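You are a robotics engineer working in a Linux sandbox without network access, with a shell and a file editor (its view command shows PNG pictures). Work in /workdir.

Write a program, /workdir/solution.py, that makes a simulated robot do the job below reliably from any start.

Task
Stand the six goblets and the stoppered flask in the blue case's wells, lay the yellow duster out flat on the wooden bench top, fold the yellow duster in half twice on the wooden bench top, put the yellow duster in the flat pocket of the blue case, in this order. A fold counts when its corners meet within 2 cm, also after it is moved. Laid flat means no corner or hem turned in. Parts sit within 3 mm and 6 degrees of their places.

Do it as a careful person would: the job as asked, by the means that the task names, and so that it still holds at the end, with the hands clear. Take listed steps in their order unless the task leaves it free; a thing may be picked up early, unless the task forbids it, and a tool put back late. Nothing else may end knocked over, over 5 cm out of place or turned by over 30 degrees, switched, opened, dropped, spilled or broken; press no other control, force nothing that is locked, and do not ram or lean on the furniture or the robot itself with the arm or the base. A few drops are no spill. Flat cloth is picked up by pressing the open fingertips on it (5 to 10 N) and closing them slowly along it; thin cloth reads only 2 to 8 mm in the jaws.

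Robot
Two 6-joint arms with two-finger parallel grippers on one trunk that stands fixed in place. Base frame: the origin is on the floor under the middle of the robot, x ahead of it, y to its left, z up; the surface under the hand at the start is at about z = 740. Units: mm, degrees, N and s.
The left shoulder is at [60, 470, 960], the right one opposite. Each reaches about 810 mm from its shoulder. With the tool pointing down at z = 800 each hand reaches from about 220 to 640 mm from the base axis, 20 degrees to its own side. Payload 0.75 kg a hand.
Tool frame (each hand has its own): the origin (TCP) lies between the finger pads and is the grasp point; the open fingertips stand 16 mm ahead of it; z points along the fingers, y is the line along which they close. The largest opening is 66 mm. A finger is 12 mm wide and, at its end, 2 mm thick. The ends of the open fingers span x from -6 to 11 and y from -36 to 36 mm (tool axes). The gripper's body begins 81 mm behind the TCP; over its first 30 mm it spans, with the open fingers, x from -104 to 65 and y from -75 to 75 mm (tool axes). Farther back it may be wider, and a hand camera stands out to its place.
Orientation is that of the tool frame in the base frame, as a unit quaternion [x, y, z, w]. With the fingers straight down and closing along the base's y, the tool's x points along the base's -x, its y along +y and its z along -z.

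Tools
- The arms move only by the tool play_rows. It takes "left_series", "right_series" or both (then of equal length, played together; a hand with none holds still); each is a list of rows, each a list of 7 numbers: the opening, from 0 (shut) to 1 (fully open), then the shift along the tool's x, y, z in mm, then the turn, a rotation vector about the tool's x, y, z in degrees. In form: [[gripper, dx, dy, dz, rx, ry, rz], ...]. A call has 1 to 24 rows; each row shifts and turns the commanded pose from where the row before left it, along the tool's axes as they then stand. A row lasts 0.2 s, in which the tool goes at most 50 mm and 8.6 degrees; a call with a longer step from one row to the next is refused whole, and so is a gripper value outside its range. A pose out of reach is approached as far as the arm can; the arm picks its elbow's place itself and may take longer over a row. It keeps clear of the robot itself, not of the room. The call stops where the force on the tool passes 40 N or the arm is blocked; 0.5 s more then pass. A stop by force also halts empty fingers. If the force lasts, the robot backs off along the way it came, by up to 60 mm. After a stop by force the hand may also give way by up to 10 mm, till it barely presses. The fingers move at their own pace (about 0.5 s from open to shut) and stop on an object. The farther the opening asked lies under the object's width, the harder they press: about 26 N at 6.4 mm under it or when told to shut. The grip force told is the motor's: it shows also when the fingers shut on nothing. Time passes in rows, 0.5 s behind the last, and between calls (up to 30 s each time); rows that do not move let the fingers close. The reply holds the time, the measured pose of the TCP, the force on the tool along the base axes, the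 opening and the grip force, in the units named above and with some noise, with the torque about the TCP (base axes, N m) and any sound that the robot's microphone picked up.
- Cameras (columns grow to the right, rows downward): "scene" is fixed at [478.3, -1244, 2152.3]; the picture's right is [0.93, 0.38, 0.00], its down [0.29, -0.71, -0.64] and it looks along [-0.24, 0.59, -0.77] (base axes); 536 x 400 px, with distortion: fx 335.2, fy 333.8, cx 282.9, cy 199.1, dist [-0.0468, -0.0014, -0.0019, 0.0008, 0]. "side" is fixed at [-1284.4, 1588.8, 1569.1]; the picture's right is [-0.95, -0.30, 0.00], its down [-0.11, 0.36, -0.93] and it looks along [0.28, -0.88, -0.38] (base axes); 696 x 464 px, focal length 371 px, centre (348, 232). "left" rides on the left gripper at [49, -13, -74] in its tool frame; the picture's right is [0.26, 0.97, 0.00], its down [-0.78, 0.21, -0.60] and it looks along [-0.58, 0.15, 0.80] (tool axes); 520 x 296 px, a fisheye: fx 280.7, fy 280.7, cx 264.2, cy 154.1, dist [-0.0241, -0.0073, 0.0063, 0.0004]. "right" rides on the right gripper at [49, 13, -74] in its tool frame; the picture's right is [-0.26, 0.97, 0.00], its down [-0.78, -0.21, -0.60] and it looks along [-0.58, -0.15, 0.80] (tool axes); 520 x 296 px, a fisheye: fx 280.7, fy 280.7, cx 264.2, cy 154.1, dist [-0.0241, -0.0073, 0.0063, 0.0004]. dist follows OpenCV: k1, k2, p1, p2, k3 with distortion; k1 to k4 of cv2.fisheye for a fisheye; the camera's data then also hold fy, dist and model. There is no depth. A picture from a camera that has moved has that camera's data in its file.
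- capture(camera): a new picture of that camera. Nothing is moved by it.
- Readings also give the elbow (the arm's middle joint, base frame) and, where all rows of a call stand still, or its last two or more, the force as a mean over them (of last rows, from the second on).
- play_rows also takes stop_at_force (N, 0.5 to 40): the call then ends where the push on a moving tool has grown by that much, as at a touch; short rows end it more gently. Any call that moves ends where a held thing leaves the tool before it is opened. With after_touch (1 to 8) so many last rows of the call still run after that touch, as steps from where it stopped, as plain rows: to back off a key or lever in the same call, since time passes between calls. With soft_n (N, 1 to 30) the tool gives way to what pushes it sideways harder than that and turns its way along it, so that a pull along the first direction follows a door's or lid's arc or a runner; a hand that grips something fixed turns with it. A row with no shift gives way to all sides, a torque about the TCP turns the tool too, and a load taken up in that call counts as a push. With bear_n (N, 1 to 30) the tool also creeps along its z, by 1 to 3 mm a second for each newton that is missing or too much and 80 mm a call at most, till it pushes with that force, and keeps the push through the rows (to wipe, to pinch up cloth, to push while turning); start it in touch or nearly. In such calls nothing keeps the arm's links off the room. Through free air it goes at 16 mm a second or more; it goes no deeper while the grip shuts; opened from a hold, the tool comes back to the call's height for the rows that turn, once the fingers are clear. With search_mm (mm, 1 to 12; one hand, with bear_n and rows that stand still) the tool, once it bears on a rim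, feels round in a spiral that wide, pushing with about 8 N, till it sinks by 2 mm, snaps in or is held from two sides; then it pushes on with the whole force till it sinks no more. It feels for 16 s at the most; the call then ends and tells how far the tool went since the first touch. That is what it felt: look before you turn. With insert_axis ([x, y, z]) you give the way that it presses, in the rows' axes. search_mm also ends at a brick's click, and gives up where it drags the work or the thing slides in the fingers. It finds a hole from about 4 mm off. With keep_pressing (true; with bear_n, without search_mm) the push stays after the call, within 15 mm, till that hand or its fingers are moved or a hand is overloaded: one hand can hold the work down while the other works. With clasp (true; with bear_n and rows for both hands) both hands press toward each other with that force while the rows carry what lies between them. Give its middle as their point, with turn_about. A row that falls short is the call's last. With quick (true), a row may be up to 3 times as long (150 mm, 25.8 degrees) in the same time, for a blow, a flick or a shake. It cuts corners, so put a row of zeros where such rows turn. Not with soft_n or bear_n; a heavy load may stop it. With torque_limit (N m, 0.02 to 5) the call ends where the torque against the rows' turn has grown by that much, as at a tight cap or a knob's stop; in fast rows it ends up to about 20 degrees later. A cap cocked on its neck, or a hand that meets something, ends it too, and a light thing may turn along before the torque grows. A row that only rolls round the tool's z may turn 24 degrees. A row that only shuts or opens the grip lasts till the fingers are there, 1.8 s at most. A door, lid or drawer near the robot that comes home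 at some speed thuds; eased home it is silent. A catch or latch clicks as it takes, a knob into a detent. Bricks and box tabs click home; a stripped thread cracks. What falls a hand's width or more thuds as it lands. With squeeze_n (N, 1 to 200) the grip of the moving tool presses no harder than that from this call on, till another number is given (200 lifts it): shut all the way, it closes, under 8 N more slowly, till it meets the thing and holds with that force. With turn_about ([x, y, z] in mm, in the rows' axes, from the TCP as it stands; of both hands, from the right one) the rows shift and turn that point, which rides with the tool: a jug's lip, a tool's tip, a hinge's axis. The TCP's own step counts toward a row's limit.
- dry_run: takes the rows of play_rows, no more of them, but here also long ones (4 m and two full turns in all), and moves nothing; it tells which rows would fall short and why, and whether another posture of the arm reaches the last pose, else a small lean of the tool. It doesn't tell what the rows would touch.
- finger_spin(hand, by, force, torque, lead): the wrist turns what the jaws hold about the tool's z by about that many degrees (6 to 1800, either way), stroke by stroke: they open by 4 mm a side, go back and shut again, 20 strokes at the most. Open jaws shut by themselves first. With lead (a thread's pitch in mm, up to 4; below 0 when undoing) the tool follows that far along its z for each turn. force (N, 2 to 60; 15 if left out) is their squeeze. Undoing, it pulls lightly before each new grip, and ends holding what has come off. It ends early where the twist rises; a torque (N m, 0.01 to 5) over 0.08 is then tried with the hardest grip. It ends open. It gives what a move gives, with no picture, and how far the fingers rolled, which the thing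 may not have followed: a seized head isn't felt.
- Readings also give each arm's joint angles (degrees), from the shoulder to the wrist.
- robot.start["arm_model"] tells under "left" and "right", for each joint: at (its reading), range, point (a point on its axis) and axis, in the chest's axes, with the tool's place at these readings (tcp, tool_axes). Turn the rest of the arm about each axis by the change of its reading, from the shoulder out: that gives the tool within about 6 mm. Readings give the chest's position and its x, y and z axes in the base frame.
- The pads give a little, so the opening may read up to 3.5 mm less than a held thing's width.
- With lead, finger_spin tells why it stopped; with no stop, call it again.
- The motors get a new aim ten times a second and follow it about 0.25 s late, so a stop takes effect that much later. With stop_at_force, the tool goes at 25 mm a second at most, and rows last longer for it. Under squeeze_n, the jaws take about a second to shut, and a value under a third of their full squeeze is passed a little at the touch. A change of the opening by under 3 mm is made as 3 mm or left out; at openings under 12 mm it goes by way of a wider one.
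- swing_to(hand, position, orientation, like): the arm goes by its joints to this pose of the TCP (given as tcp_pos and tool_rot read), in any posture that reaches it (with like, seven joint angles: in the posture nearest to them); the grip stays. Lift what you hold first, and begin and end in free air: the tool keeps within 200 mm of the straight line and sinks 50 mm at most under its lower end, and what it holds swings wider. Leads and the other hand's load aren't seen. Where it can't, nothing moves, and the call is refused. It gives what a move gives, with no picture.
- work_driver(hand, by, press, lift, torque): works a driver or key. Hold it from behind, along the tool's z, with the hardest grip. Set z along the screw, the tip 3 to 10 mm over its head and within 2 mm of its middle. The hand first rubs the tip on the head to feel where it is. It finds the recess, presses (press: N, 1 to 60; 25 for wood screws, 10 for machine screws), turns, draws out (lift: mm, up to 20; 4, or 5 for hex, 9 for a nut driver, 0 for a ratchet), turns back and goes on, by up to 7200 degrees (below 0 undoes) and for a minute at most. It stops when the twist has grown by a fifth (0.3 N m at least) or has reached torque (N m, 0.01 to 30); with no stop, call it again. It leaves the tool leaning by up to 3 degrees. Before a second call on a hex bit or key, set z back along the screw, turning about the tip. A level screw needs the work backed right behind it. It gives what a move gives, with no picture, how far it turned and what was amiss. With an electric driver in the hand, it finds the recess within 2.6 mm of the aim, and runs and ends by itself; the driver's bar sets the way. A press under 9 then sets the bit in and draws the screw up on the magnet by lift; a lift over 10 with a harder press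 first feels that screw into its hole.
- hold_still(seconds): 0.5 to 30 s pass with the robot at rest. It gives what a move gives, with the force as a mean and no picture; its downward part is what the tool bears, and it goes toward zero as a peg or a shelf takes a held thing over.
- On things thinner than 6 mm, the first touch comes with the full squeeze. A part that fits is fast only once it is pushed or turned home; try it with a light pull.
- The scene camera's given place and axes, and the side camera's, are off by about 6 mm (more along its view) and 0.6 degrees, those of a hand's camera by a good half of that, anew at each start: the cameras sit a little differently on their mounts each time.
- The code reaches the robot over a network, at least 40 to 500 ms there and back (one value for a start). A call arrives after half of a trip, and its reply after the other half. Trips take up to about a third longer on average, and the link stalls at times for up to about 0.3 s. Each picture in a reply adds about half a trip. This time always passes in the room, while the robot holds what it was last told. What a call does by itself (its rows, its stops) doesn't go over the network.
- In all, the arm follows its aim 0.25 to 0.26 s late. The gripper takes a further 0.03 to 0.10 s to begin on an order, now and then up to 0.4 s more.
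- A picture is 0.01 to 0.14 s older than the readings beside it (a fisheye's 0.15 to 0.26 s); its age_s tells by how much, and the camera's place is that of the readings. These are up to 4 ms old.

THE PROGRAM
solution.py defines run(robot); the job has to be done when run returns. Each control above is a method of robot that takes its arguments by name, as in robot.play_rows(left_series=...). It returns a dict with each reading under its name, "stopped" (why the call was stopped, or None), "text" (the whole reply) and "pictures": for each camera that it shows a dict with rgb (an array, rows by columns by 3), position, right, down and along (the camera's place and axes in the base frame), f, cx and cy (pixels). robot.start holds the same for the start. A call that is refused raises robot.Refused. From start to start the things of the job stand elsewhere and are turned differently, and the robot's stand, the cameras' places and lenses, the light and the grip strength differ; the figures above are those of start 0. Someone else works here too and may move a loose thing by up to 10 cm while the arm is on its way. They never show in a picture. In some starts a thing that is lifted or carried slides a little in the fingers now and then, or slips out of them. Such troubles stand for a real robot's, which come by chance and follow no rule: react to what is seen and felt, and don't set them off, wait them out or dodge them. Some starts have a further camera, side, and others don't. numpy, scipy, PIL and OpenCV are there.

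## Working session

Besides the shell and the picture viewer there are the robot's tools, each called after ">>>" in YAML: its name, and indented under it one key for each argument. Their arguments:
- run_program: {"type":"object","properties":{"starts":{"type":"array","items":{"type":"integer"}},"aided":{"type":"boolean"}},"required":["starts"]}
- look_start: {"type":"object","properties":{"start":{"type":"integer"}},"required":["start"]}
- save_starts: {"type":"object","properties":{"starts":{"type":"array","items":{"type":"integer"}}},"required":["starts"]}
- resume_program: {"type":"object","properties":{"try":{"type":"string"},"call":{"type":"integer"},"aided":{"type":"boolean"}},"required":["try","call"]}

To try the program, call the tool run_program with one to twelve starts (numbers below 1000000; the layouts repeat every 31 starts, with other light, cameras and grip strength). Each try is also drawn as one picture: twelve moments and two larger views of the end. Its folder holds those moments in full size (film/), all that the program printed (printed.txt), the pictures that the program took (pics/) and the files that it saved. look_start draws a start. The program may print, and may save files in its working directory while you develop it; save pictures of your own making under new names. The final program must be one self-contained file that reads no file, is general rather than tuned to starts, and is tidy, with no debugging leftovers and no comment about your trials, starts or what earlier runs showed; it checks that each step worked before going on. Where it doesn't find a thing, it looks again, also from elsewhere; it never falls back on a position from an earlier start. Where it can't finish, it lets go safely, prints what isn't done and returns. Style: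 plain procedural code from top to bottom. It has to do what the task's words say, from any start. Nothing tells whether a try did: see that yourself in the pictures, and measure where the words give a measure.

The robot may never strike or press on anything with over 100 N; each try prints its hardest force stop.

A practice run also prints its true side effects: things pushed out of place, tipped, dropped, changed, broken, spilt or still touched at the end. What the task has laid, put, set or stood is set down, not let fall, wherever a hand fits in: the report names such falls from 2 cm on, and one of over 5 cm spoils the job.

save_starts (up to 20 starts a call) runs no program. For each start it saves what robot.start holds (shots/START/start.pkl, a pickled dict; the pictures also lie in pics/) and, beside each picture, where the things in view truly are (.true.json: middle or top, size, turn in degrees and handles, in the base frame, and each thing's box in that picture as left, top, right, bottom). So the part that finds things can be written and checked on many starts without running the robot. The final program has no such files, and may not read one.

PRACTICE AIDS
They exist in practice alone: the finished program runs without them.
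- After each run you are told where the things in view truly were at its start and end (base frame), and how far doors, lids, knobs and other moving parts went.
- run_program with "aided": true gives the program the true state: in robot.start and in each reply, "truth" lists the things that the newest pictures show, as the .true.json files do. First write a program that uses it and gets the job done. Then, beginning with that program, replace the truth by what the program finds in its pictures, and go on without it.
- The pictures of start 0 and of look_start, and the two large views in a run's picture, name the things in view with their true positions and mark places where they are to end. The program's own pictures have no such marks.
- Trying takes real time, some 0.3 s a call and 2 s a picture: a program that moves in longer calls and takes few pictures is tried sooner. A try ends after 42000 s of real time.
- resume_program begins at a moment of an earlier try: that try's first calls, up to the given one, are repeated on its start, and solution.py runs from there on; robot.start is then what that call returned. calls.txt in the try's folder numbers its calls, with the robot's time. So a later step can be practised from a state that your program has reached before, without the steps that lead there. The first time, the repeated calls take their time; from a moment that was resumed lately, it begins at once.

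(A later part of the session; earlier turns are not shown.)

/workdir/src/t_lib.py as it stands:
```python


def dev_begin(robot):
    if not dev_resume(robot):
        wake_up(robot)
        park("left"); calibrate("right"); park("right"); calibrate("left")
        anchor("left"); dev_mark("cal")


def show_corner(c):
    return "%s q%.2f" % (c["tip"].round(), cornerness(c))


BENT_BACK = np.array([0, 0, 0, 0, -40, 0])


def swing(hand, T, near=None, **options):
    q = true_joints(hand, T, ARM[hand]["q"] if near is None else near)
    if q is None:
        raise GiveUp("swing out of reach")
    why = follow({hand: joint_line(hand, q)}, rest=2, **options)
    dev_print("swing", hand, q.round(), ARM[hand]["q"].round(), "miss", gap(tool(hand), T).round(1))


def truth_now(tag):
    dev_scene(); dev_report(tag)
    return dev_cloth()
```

```bash
cd /workdir; ls; wc -l src/*; cat build.sh
```

```text
ba.py
build.sh
cal.pkl
crop.py
fit1.py
fit2.py
fit3.py
fric.py
fric2.py
geo.py
kin.py
lg.sh
ls.sh
mont.py
ortho.py
pics
prep.py
runs
shots
show.py
solution.py
src
start0
trk.py
up.py
v
   421 src/a_core.py
   340 src/b_see.py
    70 src/c_room.py
   155 src/d_cloth_see.py
   302 src/e_cloth.py
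    85 src/f_fold.py
   300 src/g_set_see.py
   421 src/h_set.py
    32 src/t_air1.py
    53 src/t_air2.py
    76 src/t_air3.py
    43 src/t_air4.py
     8 src/t_cloth1.py
    38 src/t_crease.py
    16 src/t_drag.py
    11 src/t_fold1.py
    28 src/t_fold2.py
    36 src/t_gob1.py
    42 src/t_gob2.py
    27 src/t_lib.py
    18 src/t_look.py
    12 src/t_measure.py
    13 src/t_plug.py
    22 src/t_roll.py
     5 src/t_set.py
    35 src/t_step.py
    37 src/t_views.py
    35 src/x0.py
   134 src/z_dev.py
  2815 total
#!/bin/bash
# build.sh TESTFILE [MARK.pkl] : development build
cd /workdir; cat src/[a-s]_*.py src/z_dev.py src/t_lib.py src/$1.py > solution.py
if [ -n "$2" ]; then echo "RESUME = '$(base64 -w0 $2)'" >> solution.py; python3 -c "import pickle;print('call',pickle.load(open('$2','rb'))[0])"; fi
python3 -c "import solution"
```

```bash
cd /workdir; cat src/a_core.py
```

```text
import cv2
import numpy as np
from scipy.ndimage import gaussian_filter1d, maximum_filter1d
from scipy.optimize import least_squares
from scipy.spatial.transform import Rotation

# Lengths are in mm and angles in degrees. Heights count from the bench top = BENCH.
BENCH, BOARD, POCKET, INSERT, RIM = 740.0, 752.0, 756.0, 778.5, 782.0
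BENCH_EDGE = 240.0               # x of the bench's near edge
SIDE = {"left": 1, "right": -1}
OTHER = {"left": "right", "right": "left"}
FULL = 66.0                      # largest opening
TIP = 16.0                       # fingertips ahead of the TCP
UP = np.array([0.0, 0.0, 1.0])

ARM = {"left": {}, "right": {}}  # what is known of each arm
WORLD = {}                       # the robot, the case's pose, the things found


class GiveUp(Exception):
    """The job cannot go on."""


# ---------------------------------------------------------------- poses

def turn(axis, angle):
    """Rotation about the x (0), y (1) or z (2) axis."""
    c, s = np.cos(np.radians(angle)), np.sin(np.radians(angle))
    i, j = (axis + 1) % 3, (axis + 2) % 3
    R = np.eye(3)
    R[i, i], R[j, j], R[i, j], R[j, i] = c, c, -s, s
    return R


def spin(vector):
    return cv2.Rodrigues(np.radians(np.asarray(vector, float)))[0]


def spin_of(R):
    return Rotation.from_matrix(R).as_rotvec(degrees=True)


def pose(position, R=None):
    T = np.eye(4)
    T[:3, 3] = position
    if R is not None:
        T[:3, :3] = R
    return T


def inverse(T):
    return pose(-T[:3, :3].T @ T[:3, 3], T[:3, :3].T)


def carry(T, points):
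    return np.asarray(points, float) @ T[:3, :3].T + T[:3, 3]


def shifted(T, shift):
    return pose(T[:3, 3] + shift, T[:3, :3])


def nudged(T, x):
    """T shifted by x[:3] and turned about its own origin by x[3:], in world axes."""
    return pose(T[:3, 3] + x[:3], spin(x[3:6]) @ T[:3, :3])


def gap(A, B):
    """The nudge that takes B to A."""
    return np.r_[A[:3, 3] - B[:3, 3], spin_of(A[:3, :3] @ B[:3, :3].T)]


def unit(v):
    v = np.asarray(v, float)
    return v / (np.linalg.norm(v, axis=-1, keepdims=True) + 1e-12)


def length(v):
    return float(np.linalg.norm(v))


def heading(v):
    return float(np.degrees(np.arctan2(v[1], v[0])))


def toward(angle):
    return turn(2, angle)[:, 0]


def wrapped(angle):
    return (angle + 180.0) % 360.0 - 180.0


def aimed(yaw, tilt=0.0):
    """Fingers down, tilted forward by tilt; the camera looks toward yaw."""
    return turn(2, yaw) @ turn(1, 180.0 - tilt)


# ---------------------------------------------------------------- arm model

LINKS = np.array([[0, 0, 0], [60, 0, 299.85], [0, 0, 300], [0, 0, 0], [0, 0, 0], [0, 0, 199.8]])
JOINT_AXES = (2, 1, 1, 2, 1, 2)
JOINT_LOW = np.array([-170, -95, 32, -165, -98, -168])
JOINT_HIGH = np.array([170, 66, 172, 165, 121, 168])
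STIFFNESS = np.array([50, 270, 250, 80, 45, 12])     # of the joints, N m per radian
# Unknown errors of an arm: base (6), joint zeros (6), sag (4), camera mount (6), and their spread.
ERROR_SPREAD = np.array([7, 7, 4, .5, .5, .5, 1.2, 1, 1, 2.5, 2.5, 2.5, .06, .15, .5, .5,
                         2, 2, 2, .35, .35, .35])


def shoulder(hand):
    return np.array([60.0, 470.0 * SIDE[hand], 960.0])


def bearing(hand, point):
    return heading(np.asarray(point)[:2] - shoulder(hand)[:2])


def chain(hand, q):
    """Tool pose, joint places and joint axes at joint angles q."""
    p, R, places, axes = shoulder(hand), np.eye(3), [], []
    for k, link, angle in zip(JOINT_AXES, LINKS, q):
        sign = -SIDE[hand] if k == 2 else 1
        places.append(p)
        axes.append(sign * R[:, k])
        R = R @ turn(k, sign * angle)
        p = p + R @ link
    return pose(p, R), np.array(places), np.array(axes)


def joints_for(hand, T, near):
    """Joint angles for pose T, elbow up and nearest to `near`; None beyond the arm's length."""
    s = -SIDE[hand]
    w = T[:3, 3] - LINKS[5, 2] * T[:3, 2] - shoulder(hand)
    upper, fore, d = length(LINKS[1]), LINKS[2, 2], length(w)
    if not 60 < d < upper + fore:
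        return None
    crank = np.degrees(np.arctan2(LINKS[1, 0], LINKS[1, 2]))
    bend = np.degrees(np.arccos((d * d - upper ** 2 - fore ** 2) / (2 * upper * fore)))
    rise = np.degrees(np.arccos((d * d + upper ** 2 - fore ** 2) / (2 * upper * d)))
    q1 = np.degrees(np.arctan2(np.hypot(w[0], w[1]), w[2])) - rise - crank
    q2 = bend + crank
    M = (turn(2, heading(w)) @ turn(1, q1 + q2)).T @ T[:3, :3]
    pitch = np.degrees(np.arccos(np.clip(M[2, 2], -1, 1)))
    a, c = heading(M[:2, 2]), heading([-M[2, 0], M[2, 1]])
    both = [np.array([s * heading(w), q1, q2, s * wrapped(a + f), p, s * wrapped(c + f)])
            for f, p in ((0, pitch), (180, -pitch))]
    return min(both, key=lambda q: abs(q[3] - near[3]) + abs(q[4] - near[4]))


def gravity_load(hand, q):
    """Rough torque of the arm's own weight on each joint, N m."""
    T, places, axes = chain(hand, q)
    masses = (((places[1] + places[2]) / 2, 0.8, 2), ((places[2] + places[4]) / 2, 0.9, 4),
              (places[4] + 70 * T[:3, 2], 0.9, 6))
    load = np.zeros(6)
    for centre, kg, n in masses:
        arm = centre - places[:n]
        load[:n] += 0.00981 * kg * (axes[:n, 1] * arm[:, 0] - axes[:n, 0] * arm[:, 1])
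    return load


def joint_errors(hand, q, errors):
    return errors[6:12] + np.r_[0, errors[12:16], 0] * gravity_load(hand, q)


def base_error(hand, errors):
    R = spin(errors[3:6])
    return pose(shoulder(hand) + errors[:3] - R @ shoulder(hand), R)


def true_tool(hand, q):
    errors = ARM[hand]["errors"]
    return base_error(hand, errors) @ chain(hand, q + joint_errors(hand, q, errors))[0]


def true_joints(hand, T, near):
    """Motor angles that truly bring the tool to T; None if it is out of the arm's range."""
    errors = ARM[hand]["errors"]
    real = joints_for(hand, inverse(base_error(hand, errors)) @ T, near)
    if real is None:
        return None
    q = real - joint_errors(hand, real - errors[6:12], errors)
    return q if np.all((q > JOINT_LOW) & (q < JOINT_HIGH)) else None


def reachable(hand, T):
    """Whether the arm reaches T with its wrist bent the usual way."""
    q = true_joints(hand, T, np.array([0, 0, 0, 0, 90, 0]))
    return q is not None and q[4] > 12 and abs(q[3]) < 125


def raised(hand, T, height):
    """T lifted by `height`, and leaning away from the shoulder as far as the reach needs."""
    axis = toward(bearing(hand, T[:3, 3]) - 90)
    for lean in range(0, 90, 2):
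        higher = nudged(T, np.r_[0, 0, height, lean * axis])
        if reachable(hand, higher):
            return higher
    return T


def mount(hand):
    """The camera's pose in the tool frame."""
    return nudged(ARM[hand]["mount"], ARM[hand]["errors"][16:])


def tool(hand):
    return true_tool(hand, ARM[hand]["q"])


def camera_model(hand, q):
    """The camera's pose at q, and how it changes with each of the arm's errors."""
    errors = ARM[hand]["errors"]
    B = base_error(hand, errors)
    T, places, axes = chain(hand, q + joint_errors(hand, q, errors))
    T, places, axes = B @ T, carry(B, places), axes @ B[:3, :3].T
    C = T @ mount(hand)
    J = np.zeros((6, 22))
    J[:3, :3] = np.eye(3)
    J[:, 3:6] = np.vstack([np.radians(np.cross(np.eye(3), C[:3, 3] - shoulder(hand))).T, np.eye(3)])
    J[:, 6:12] = np.vstack([np.radians(np.cross(axes, C[:3, 3] - places)).T, axes.T])
    J[:, 12:16] = J[:, 7:11] * gravity_load(hand, q)[1:5]
    J[:3, 16:19] = J[3:, 19:] = T[:3, :3]
    return C, J


def fit_errors(hand):
    """Fit the arm's errors to all camera poses measured so far."""
    arm = ARM[hand]
    for _ in range(3 if len(arm["sightings"]) < 8 else 1):
        H, b = arm["prior"].copy(), arm["prior"] @ (arm["prior_mean"] - arm["errors"])
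        for q, seen, weight in arm["sightings"]:
            C, J = camera_model(hand, q)
            miss = gap(seen, C)
            trust = 1.0 if len(arm["sightings"]) < 6 else 1 / (1 + miss @ weight @ miss / 30)
            H += trust * J.T @ weight @ J
            b += trust * J.T @ weight @ miss
        arm["doubt"] = np.linalg.inv(H)
        arm["errors"] = arm["errors"] + arm["doubt"] @ b


# ---------------------------------------------------------------- moving

def read_pose(reply, hand):
    return pose(reply[hand + "_tcp_pos"], Rotation.from_quat(reply[hand + "_tool_rot"]).as_matrix())


def take_readings(reply):
    for hand, arm in ARM.items():
        told = np.array(reply[hand + "_joint angles"])[[0, 1, 3, 4, 5, 6]]
        q = joints_for(hand, read_pose(reply, hand), told)
        arm["q"] = q if q is not None and np.abs(q - told).max() < 1.0 else told
        arm["width"] = reply[hand + "_grip_width"]
        arm["torque"] = np.array(reply[hand + "_torque"])  #DEV
        arm["force"] = np.array(reply.get(hand + "_mean force", reply[hand + "_contact_force"]))
    return reply


def wake_up(robot):
    WORLD.clear()
    WORLD.update({"robot": robot, "misses": [], "seated": [], "in vain": []})
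    take_readings(robot.start)
    for hand, arm in ARM.items():
        s = SIDE[hand]
        arm.update(errors=np.zeros(22), prior_mean=np.zeros(22), prior=np.diag(ERROR_SPREAD ** -2.0),
                   doubt=np.diag(ERROR_SPREAD ** 2), sightings=[], grip=FULL, anchored=False,
                   command=read_pose(robot.start, hand),
                   lag=np.array([[0.15, -0.02, -0.15, 0.15, 0.15, 0.15],
                                 [-0.15, -0.22, -1.0, -0.15, -0.15, -0.15]]))
        arm["mount"] = inverse(arm["command"]) @ told_camera(robot.start["pictures"][hand])


def lag_scale(hand, q):
    """The shoulder's friction grows with its load."""
    return np.array([1, max(gravity_load(hand, q)[1], 2.0), 1, 1, 1, 1])


def rows_between(A, B, grip):
    step = inverse(A) @ B
    rotation = spin_of(step[:3, :3])
    n = int(max(1, np.ceil(length(step[:3, 3]) / 49), np.ceil(length(rotation) / 8.5)))
    part = spin(rotation / n)
    shifts = [np.linalg.matrix_power(part.T, k) @ step[:3, 3] / n for k in range(n)]
    return [[grip / FULL, *map(float, s), *map(float, rotation / n)] for s in shifts]


def still_rows(hand, n):
    return [[ARM[hand]["grip"] / FULL, 0, 0, 0, 0, 0, 0] for _ in range(n)]


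def line(A, B, speed=30.0, n=None):
    """Poses from A (left out) to B, at most `speed` mm apart."""
    d = gap(B, A)
    n = n or int(max(1, np.ceil(length(d[:3]) / speed), np.ceil(length(d[3:]) / min(7.0, speed / 3))))
    return [nudged(A, d * k / n) for k in range(1, n + 1)]


def joint_path(hand, poses, q=None):
    """Motor angles along a path of true poses; None if the arm cannot follow it."""
    q, path = ARM[hand]["q"] if q is None else q, []
    for T in poses:
        new = true_joints(hand, T, q)
        if new is None or np.abs(new - q).max() > 60:
            return None
        q = new
        path.append(q)
    return path


def commands_for(hand, path):
    """Commanded poses that lead the joints along a path, each ahead by its friction."""
    arm = ARM[hand]
    at = arm["q"].copy()
    aim = joints_for(hand, arm["command"], at)
    aim = at.copy() if aim is None else aim
    commands, travel = [], np.zeros(6)
    for q in path:
        step = q - at
        moves = np.abs(step) > 0.06
        lag = np.where(step > 0, arm["lag"][0], arm["lag"][1]) * lag_scale(hand, q)
        aim = np.where(moves, q + lag, aim)
        travel = np.where(moves, np.where(step * travel > 0, travel, 0) + step, travel)
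        at = np.where(moves, q, at)
        commands.append(chain(hand, aim)[0])
    return commands, aim, travel


def play(series, **options):
    """Play rows for one or both hands. Returns the reason if they were cut short."""
    count = len(next(iter(series.values())))
    for first in range(0, count, 24):
        parts = {hand + "_series": rows[first:first + 24] for hand, rows in series.items()}
        reply = take_readings(WORLD["robot"].play_rows(**parts, **options))
        why = reply["stopped"] or ("out of reach" if "out of reach" in reply["text"] else None)
        if why or "bear_n" in options:
            for hand in series:
                ARM[hand].update(command=chain(hand, ARM[hand]["q"])[0], anchored=False)
        if why:
            dev_print("stopped:", why)  #DEV
            return why
    return None


def follow(paths, rest=0, grips=None, **options):
    """Lead one or both hands along paths of motor angles of equal length."""
    plans = {hand: commands_for(hand, path) for hand, path in paths.items()}
    series = {hand: [] for hand in paths}
    for k in range(len(next(iter(paths.values())))):
        for hand in paths if grips is not None else ():
            ARM[hand]["grip"] = float(grips[k])
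        steps = {hand: rows_between(ARM[hand]["command"], plans[hand][0][k], ARM[hand]["grip"])
                 for hand in paths}
        most = max(len(rows) for rows in steps.values())
        for hand, rows in steps.items():
            series[hand] += rows + still_rows(hand, most - len(rows))
            ARM[hand]["command"] = plans[hand][0][k]
    why = play({hand: rows + still_rows(hand, rest) for hand, rows in series.items()}, **options)
    for hand, (_, aim, travel) in plans.items():
        arm = ARM[hand]
        if arm["anchored"] and not options:
            seen = (aim - arm["q"]) / lag_scale(hand, arm["q"])
            for k, moved in enumerate((travel > 1.5, travel < -1.5)):
                arm["lag"][k] += 0.2 * moved * np.clip(seen - arm["lag"][k], -0.3, 0.3)
    return why


def trace(hand, poses, **options):
    path = joint_path(hand, poses)
    if path is None:
        raise GiveUp("a move of the %s hand is out of its reach" % hand)
    return follow({hand: path}, **options)


def move(hand, T, speed=30.0, grip=None, **options):
    """Move the tool in a straight line to the true pose T."""
    if grip is not None:
        ARM[hand]["grip"] = float(grip)
    return trace(hand, line(tool(hand), T, speed), **options)


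def anchor(hand):
    """In free air: make the commanded pose known again after a call that changed it."""
    arm = ARM[hand]
    if arm["anchored"]:
        return
    T = chain(hand, arm["q"] + arm["lag"].mean(0) * lag_scale(hand, arm["q"]))[0]
    q = arm["q"]
    try:
        take_readings(WORLD["robot"].swing_to(
            hand=hand, position=T[:3, 3].tolist(), orientation=Rotation.from_matrix(T[:3, :3]).as_quat().tolist(),
            like=[float(a) for a in (q[0], q[1], 0, q[2], q[3], q[4], q[5])]))
    except WORLD["robot"].Refused as refusal:
        dev_print("anchor refused", refusal)  #DEV
        return
    arm.update(command=T, anchored=True)


def joint_line(hand, goal, q=None):
    q = ARM[hand]["q"] if q is None else q
    n = int(max(1, np.ceil(np.max(np.abs(goal - q) / [4, 4, 5, 7, 7, 7]))))
    return [q + (goal - q) * k / n for k in range(1, n + 1)]


def go(hand, T, grip=None, **options):
    """Move through free air to T: straight if the arm can, else by its joints."""
    anchor(hand)
    if grip is not None:
        ARM[hand]["grip"] = float(grip)
    goal = true_joints(hand, T, np.array([0, 0, 0, 0, 90, 0]))
    if goal is None:
        raise GiveUp("a pose of the %s hand is out of its reach" % hand)
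    path = joint_path(hand, line(tool(hand), T, 38.0))
    if path is None or np.abs(path[-1] - goal).max() > 1:
        path = joint_line(hand, goal)
    return follow({hand: path}, **options)


def set_grip(hand, width, **options):
    ARM[hand]["grip"] = float(width)
    return play({hand: still_rows(hand, 2)}, **options)
```

```bash
cd /workdir; cat src/e_cloth.py src/c_room.py
```

```text
# ---------------------------------------------------------------- handling the duster

PINCH_OPENING = 36.0
PINCH_INSET = 28.0               # from a corner, along its diagonal


def tip_of(hand):
    return carry(tool(hand), FINGERTIP)


def yaw_of(hand):
    return heading(tool(hand)[:2, 1]) - 90


def nearest_yaw(hand, spot, pleat):
    """Of the two yaws that make a pleat along `pleat`, the one that twists the wrist less."""
    ahead = bearing(hand, spot)
    return ahead + wrapped(2 * (pleat - ahead)) / 2


def tips_at(hand, spot, height, yaw, tilt=0.0):
    """The pose with the fingertips `height` over a spot of the bench, tilted as far as the reach needs."""
    tip = np.array([spot[0], spot[1], BENCH + height])
    for t in np.arange(tilt, 91, 2.0):
        R = aimed(yaw, t)
        T = pose(tip - R @ FINGERTIP, R)
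        if reachable(hand, T) and reachable(hand, shifted(T, 8 * toward(bearing(hand, tip)))):
            return T
    return None


def leaning(hand, spot, height, yaw, least=0.0):
    """As tips_at, but leaning away from the shoulder whatever the yaw."""
    tip = np.array([spot[0], spot[1], BENCH + height])
    ahead = bearing(hand, tip)
    for lean in np.arange(least, 91, 2.0):
        R = aimed(ahead, lean) @ turn(2, ahead - yaw)
        T = pose(tip - R @ FINGERTIP, R)
        if reachable(hand, T) and reachable(hand, shifted(T, 8 * toward(ahead))):
            return T
    return None


def together(goals, speed=25.0, n=None, **options):
    """Move the hands at once, each in a straight line to its pose."""
    if any(T is None for T in goals.values()):
        raise GiveUp("the duster is out of reach")
    n = n or max(len(line(tool(hand), T, speed)) for hand, T in goals.items())
    paths = {}
    for hand, T in goals.items():
        q, paths[hand] = ARM[hand]["q"], joint_path(hand, line(tool(hand), T, n=n))
        if paths[hand] is None:
            paths[hand] = list(np.linspace(q, true_joints(hand, T, q), n + 1)[1:])
    return follow(paths, **options)


def board_side():
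    """How far to the left the board reaches."""
    return float(carry(WORLD["board"], [[-165, 107, 0], [165, 107, 0]])[:, 1].max())


def holds_cloth(hand):
    return ARM[hand]["grip"] == 0 and ARM[hand]["width"] > 0.7


def pinch_pose(hand, spot, yaw):
    """The pose for a pinch, if the arm reaches it and keeps clear there."""
    T = tips_at(hand, spot, 4, yaw)
    if T is None or T[2, 2] > -0.7 or clearance(hand, shifted(T, -4 * UP), PINCH_OPENING) < 7:
        return None
    return T


def pinch(hand, T, opening=PINCH_OPENING, force=6):
    """Press the fingertips on the cloth, close them along it and lift a little."""
    if length(tool(hand)[:2, 3] - T[:2, 3]) > 60:
        go(hand, raised(hand, T, np.clip(tool(hand)[2, 3] - T[2, 3], 60, 170)), grip=opening)
    go(hand, raised(hand, T, 40), grip=opening)
    move(hand, T, speed=14)
    press = dict(bear_n=force, insert_axis=(T[:3, :3].T @ -UP).tolist())
    play({hand: still_rows(hand, 6)}, **press)
    dev_print("pinch", hand, carry(T, FINGERTIP).round(), "yaw", round(yaw_of(hand)), "tilt", round(np.degrees(np.arccos(-T[2, 2]))), "down", gap(tool(hand), T).round(1), ARM[hand]["force"])  #DEV
    for _ in range(3):
        widths = np.r_[np.arange(ARM[hand]["width"] - 4, 0, -4), 0, 0, 0]
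        if not play({hand: [[w / FULL, 0.05 * (-1) ** k, 0, 0, 0, 0, 0] for k, w in enumerate(widths)]}, **press):
            break
    ARM[hand]["grip"] = 0.0
    dev_print(" shut", gap(tool(hand), T).round(1), "width", ARM[hand]["width"])  #DEV
    move(hand, raised(hand, T, 14), speed=12)
    anchor(hand)
    return holds_cloth(hand)


def let_go(hands, rise=70.0):
    for hand in hands:
        ARM[hand]["grip"] = 24.0
    play({hand: still_rows(hand, 2) for hand in hands})
    together({hand: raised(hand, tool(hand), rise) for hand in hands}, speed=18)


def smooth_out(shifts, level=BENCH):
    """Let go by pressing the pleats down and opening the fingers, each hand moving by its shift."""
    down = {hand: shifted(tool(hand), (level - 2 - tip_of(hand)[2]) * UP) for hand in shifts}
    together(down, n=2, rest=1)
    dev_print("pressed", [(tip_of(h).round(1), ARM[h]["force"]) for h in shifts])  #DEV
    follow({hand: joint_path(hand, line(T, shifted(T, [*shifts[hand], 0]), n=10)) for hand, T in down.items()},
           grips=np.linspace(8, PINCH_OPENING + 4, 10), rest=2)
    dev_print("spread", [(tip_of(h).round(1), ARM[h]["force"], ARM[h]["width"]) for h in shifts])  #DEV
    together({hand: raised(hand, tool(hand), 70) for hand in shifts}, speed=18)


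def drag(spot, shift, swivel=0.0, opening=56.0):
    """Press the left fingertips on the cloth and draw it along the bench, turning it by `swivel`."""
    yaw = nearest_yaw("left", spot, heading(shift) - swivel / 2)
    T, end = pinch_pose("left", spot, yaw), pinch_pose("left", spot + shift, yaw + swivel)
    if T is None or end is None:
        return False
    go("left", raised("left", T, 45), grip=opening)
    move("left", T, speed=14)
    trace("left", [T] * 5 + line(T, end, n=int(min(length(shift) / 8 + 1, 17))), rest=1,
          bear_n=3, insert_axis=(T[:3, :3].T @ -UP).tolist())
    dev_print("drag", np.round(spot), np.round(shift), round(swivel), "miss", gap(tool("left"), end).round(1), ARM["left"]["force"])  #DEV
    move("left", raised("left", tool("left"), 45), speed=16)
    anchor("left")
    return True


def slide(frame, shift, swivel):
    """Shift and turn the flat duster, pulling it where it follows by itself."""
    middle, way = frame.mean(0), unit(shift)
    aside = np.clip(107 ** 2 * np.radians(swivel) / max(length(shift), 1), -85, 85) * np.array([way[1], -way[0]])
    for ahead in (75, 55, 35, 15):
        arm = ahead * way + aside
        moved = shift + turn(2, swivel)[:2, :2] @ arm - arm
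        if (middle + arm + moved)[0] > BENCH_EDGE + 35 and drag(middle + arm, moved, swivel):
            return


def pinch_spot(shape, corner, yaw):
    """The place nearest to a corner where both fingertips stand on the cloth."""
    depth = cv2.distanceTransform(shape["patch"].astype(np.uint8), cv2.DIST_L2, 5)
    spots = level_grid(-45, 46, -45, 46, 0, 1.0)[..., :2].reshape(-1, 2) + corner["tip"]
    pads = [turn(2, yaw)[:2, :2] @ (x, y * (PINCH_OPENING / 2 + 1)) for x in (-4, 4) for y in (-1, 0, 1)]
    margin = np.min([sample(depth, (spots + pad - MAP_ORIGIN)[:, ::-1]) for pad in pads], axis=0)
    cost = np.linalg.norm(spots - corner["tip"], axis=1) + 4 * np.maximum(6 - margin, 0)
    return spots[cost.argmin()] if margin[cost.argmin()] > 2 else corner["tip"] + 20 * corner["inward"]


def cornerness(corner):
    """From 0 to 1: how much a pointed place looks like one of the cloth's own corners, lying flat."""
    sides = np.minimum(corner["runs"], 130) / 130
    return float(np.exp(-((corner["angle"] - 90) / 28) ** 2 - (corner["blunt"] / 7) ** 2 - (corner["rough"] / 2) ** 2)
                 * (0.3 + 0.45 * sides.min() + 0.25 * sides.max()))


def hem_between(shape, a, b):
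    """How far the outline strays from the straight line between two corners, the better way round."""
    outline = shape["outline"]
    i, j = sorted(int(np.linalg.norm(outline - c["tip"], axis=1).argmin()) for c in (a, b))
    off = np.abs(cross2(unit(b["tip"] - a["tip"]), outline - a["tip"]))
    return min(off[i:j + 1].mean(), np.r_[off[j:], off[:i + 1]].mean())


def plan_pinch(hand, shape, corner, pleat=None, turned=0.0):
    """A pinch near a corner, with its pleat along `pleat` if possible; after it the wrist can turn by `turned`."""
    ahead, plans = bearing(hand, corner["tip"]), []
    pleat = heading(corner["inward"]) if pleat is None else pleat
    for flip in (0, 180):
        for off in (0, -15, 15, -30, 30, -50, 50, -75, 75):
            yaw = ahead + wrapped(pleat + flip + off - ahead)
            bend = max(abs(yaw - ahead), abs(yaw + turned - bearing(hand, (350, 300))))
            if bend < (60 if hand == "right" else 140):
                plans.append((abs(off) + 0.1 * bend, yaw))
    for _, yaw in sorted(plans):
        T = pinch_pose(hand, pinch_spot(shape, corner, yaw), yaw)
        if T is not None:
            return T
    return None


def best_pair(shape):
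    """Two pointed places that are likely the ends of one hem: one for the right hand, one for the left."""
    corners = [c for c in shape["corners"] if plan_pinch("left", shape, c) is not None]
    best = (-np.inf, None, None)
    for a in corners:
        near = plan_pinch("right", shape, a) is not None
        ease = 0.25 if near else 0.2 - length(a["tip"] - shoulder("right")[:2]) / 3000
        for b in corners:
            apart = length(a["tip"] - b["tip"])
            if apart > 90:
                score = (cornerness(a) + cornerness(b) + ease + min(apart, 240) / 200 - max(apart - 275, 0) / 40
                         - min(hem_between(shape, a, b), 30) / 40)
                best = max(best, (score, a, b), key=lambda entry: entry[0])
    return best[1:]


def hand_over(shape, corner):
    """Drag a corner with the left hand to where the right hand can pinch it."""
    goal = np.array([305.0, board_side() + 65])
    if not pinch("left", plan_pinch("left", shape, corner)):
        return let_go(["left"])
    spot, yaw = tip_of("left")[:2], yaw_of("left")
    if length(spot - goal) > 110:
        ahead = bearing("left", goal)
        yaw = ahead + np.clip(wrapped(yaw - ahead) + wrapped(heading(spot - goal) - heading(corner["inward"])), -130, 130)
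    together({"left": tips_at("left", goal + 25 * unit(spot - goal), 22, yaw)}, speed=22)
    together({"left": tips_at("left", goal, 5, yaw)}, speed=12)
    let_go(["left"])


def held_line(x, height, span, yaws):
    y = board_side() + np.interp(x, (300, 550), (55, 42))
    ahead, slack = bearing("right", (x, y)), np.interp(x, (330, 500), (28, 3))
    return {"right": tips_at("right", (x, y), height, np.clip(yaws["right"], ahead - slack, ahead + slack)),
            "left": tips_at("left", (x, y + span), height, yaws["left"])}


def stretch():
    """Draw the left hand outward till the cloth between the hands is taut; returns the span."""
    for _ in range(3):
        before = tip_of("left")
        outward = unit((before - tip_of("right")) * [1, 1, 0])
        play({"left": still_rows("left", 16)}, bear_n=2, insert_axis=(tool("left")[:3, :3].T @ outward).tolist())
        dev_print("stretch", (tip_of("left") - before).round(1), "span", round(length(tip_of("left") - tip_of("right"))), [(ARM[h]["width"], ARM[h]["force"]) for h in ARM])  #DEV
        if length(tip_of("left") - before) < 25:
            break
    span = length(tip_of("left") - tip_of("right"))
    move("left", shifted(tool("left"), -12 * outward))
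    anchor("left")
    return span


def take_both(shape, a, b):
    """Pinch one corner with each hand; returns the hands' yaws for a hem held across, or None."""
    turned = wrapped(90 - heading(b["tip"] - a["tip"]))
    poses = {"right": plan_pinch("right", shape, a, 90 - turned), "left": plan_pinch("left", shape, b, 90 - turned, turned)}
    if any(T is None for T in poses.values()):
        return None
    park("left")
    for hand, T in poses.items():
        if not pinch(hand, T):
            let_go([h for h in ARM if ARM[h]["grip"] == 0])
            return None
    return {"right": np.clip(yaw_of("right") + turned, 45, 95), "left": yaw_of("left") + turned}


def hang(yaws):
    """Lift the duster clear of the bench with both hands and draw it taut; returns the span."""
    span = length(tip_of("left") - tip_of("right"))
    together(held_line(340, 200, span, yaws))
    together(held_line(340, 330, span, yaws))
    return stretch() - 6


def sweep(stations, span, yaws, speed=20.0):
    """Lead the held hem through stations (x, height) in one smooth move."""
    paths = {hand: [] for hand in ARM}
    poses = {hand: tool(hand) for hand in ARM}
    for x, height in stations:
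        goals = held_line(x, height, span, yaws)
        if any(T is None for T in goals.values()):
            raise GiveUp("the duster is out of reach")
        n = max(len(line(poses[hand], T, speed)) for hand, T in goals.items())
        for hand, T in goals.items():
            q = paths[hand][-1] if paths[hand] else ARM[hand]["q"]
            paths[hand] += (joint_path(hand, line(poses[hand], T, n=n), q)
                            or list(np.linspace(q, true_joints(hand, T, q), n + 1)[1:]))
        poses = goals
    return follow(paths)


# How far the hands are ahead of the lower hem, and how high, while hanging cloth comes to lie on the bench.
LAYING = np.array([(0, 258), (37, 226), (86, 188), (158, 122), (218, 58), (242, 21), (258, 5)])


def open_out(shape, a, b, longer=0.0):
    """Lift the duster by two pointed places and lay it down so that its lower hem lies near."""
    yaws = take_both(shape, a, b)
    if yaws is None:
        return
    span = hang(yaws)
    dev_scene(); dev_report("hanging")  #DEV
    sweep([(262, 335)] + [(262 + ahead, height + longer) for ahead, height in LAYING[:4]] + [(425, 70), (410, 28)], span, yaws)
    let_go(list(ARM))


def lay_flat(shape, a, b):
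    """Lift the duster by its two near corners and draw it down flat toward the robot."""
    yaws = take_both(shape, a, b)
    if yaws is None:
        return
    span = hang(yaws)
    start = next(x for x in range(580, 400, -4) if all(held_line(x, h, span, yaws)["right"] is not None for h in (300, 258)))
    dev_print("start", start)  #DEV
    sweep([(start, 300)], span, yaws)
    play({hand: still_rows(hand, 4) for hand in ARM})
    WORLD["held"] = span, yaws; dev_mark("hung")  #DEV
    sweep([(start - ahead, height) for ahead, height in LAYING], span, yaws)
    dev_mark("laid"); dev_scene(); snap("left"); snap("right"); dev_report("laid")  #DEV
    smooth_out({"left": (-22, 5), "right": (-22, -5)})


# ---------------------------------------------------------------- keeping clear

FINGERTIP = np.array([4.0, 0.0, TIP])


def box_shell(low, high, step=9.0):
    axes = [np.linspace(a, b, int(np.ceil((b - a) / step)) + 1) for a, b in zip(low, high)]
    grid = np.stack(np.meshgrid(*axes, indexing="ij"), -1).reshape(-1, 3)
    return grid[np.any((grid == low) | (grid == high), axis=1)]


def gripper_body(hand):
    """Points on the rail, the camera, the bracket opposite it and the wrist, in the tool frame."""
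    camera_y = -13 * SIDE[hand]
    return np.vstack([box_shell((-36, -76, -100), (26, 76, -76), 12),
                      box_shell((20, camera_y - 13, -98), (65, camera_y + 13, -73)),
                      box_shell((-110, -24, -140), (-36, 24, -92), 13),
                      box_shell((-38, -22, -225), (20, 22, -100), 22)])


BODY = {hand: gripper_body(hand) for hand in SIDE}


def finger_points(width):
    """Points on both fingers at an opening, in the tool frame."""
    points = []
    for back in (0, 4, 8, 13, 19, 26, 34, 43, 53, 64, 76, 90):
        for x in np.linspace(max(-0.44 * back, -31), min(8 + 0.25 * back, 27), 3 if back < 15 else 5):
            for y in (0.06 * back, min(2 + 0.38 * back, 27)):
                points += [(x, s * (width / 2 + y), TIP - back) for s in (-1, 1)]
    return np.array(points)


def box_distance(points, low, high):
    out = np.maximum(np.subtract(low, points), np.subtract(points, high))
    return np.linalg.norm(np.maximum(out, 0), axis=-1) + np.minimum(out.max(-1), 0)


def rod_distance(points, a, b, radius):
    """Distance from a cylinder with the axis from a to b."""
    axis, offset = unit(np.subtract(b, a)), points - np.asarray(a)
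    along = offset @ axis
    out = np.stack([np.linalg.norm(offset - along[:, None] * axis, axis=1) - radius,
                    np.maximum(-along, along - length(np.subtract(b, a)))], 1)
    return np.linalg.norm(np.maximum(out, 0), axis=1) + np.minimum(out.max(1), 0)


def case_distance(points):
    """Distance from the case's walls and insert, from the board and from the room behind it where the leaflet leans."""
    p, b = (carry(inverse(WORLD[frame]), points) for frame in ("case", "board"))
    boxes = [((-155, -100, 700), (155, 100, POCKET)), ((30, -100, 700), (155, 100, INSERT)),
             ((-155, -100, 700), (-151, 100, RIM)), ((151, -100, 700), (155, 100, RIM)),
             ((-155, -100, 700), (155, -96, RIM)), ((-155, 96, 700), (155, 100, RIM))]
    board = box_distance(b, (-165, -293, 700), (165, 107, BOARD))
    leaflet = np.maximum(200 + 0.45 * (b[:, 2] - BENCH) - b[:, 0], np.abs(b[:, 1] + 93) - 225)
    return np.min([box_distance(p, low, high) for low, high in boxes] + [board, leaflet], axis=0)


def clearance(hand, T, width, rods=None):
    """How far the gripper at T stays from the case and from the things (rods) that stand about."""
    body = carry(T, BODY[hand])
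    points = np.vstack([carry(T, finger_points(width)), body])
    low = points[points[:, 2] < 960]
    room = body[:, 2].min() - BENCH
    if len(low):
        room = min([room, case_distance(low).min()]
                   + [rod_distance(low, *rod).min() for rod in (WORLD.get("rods", []) if rods is None else rods)])
    return float(room)
```

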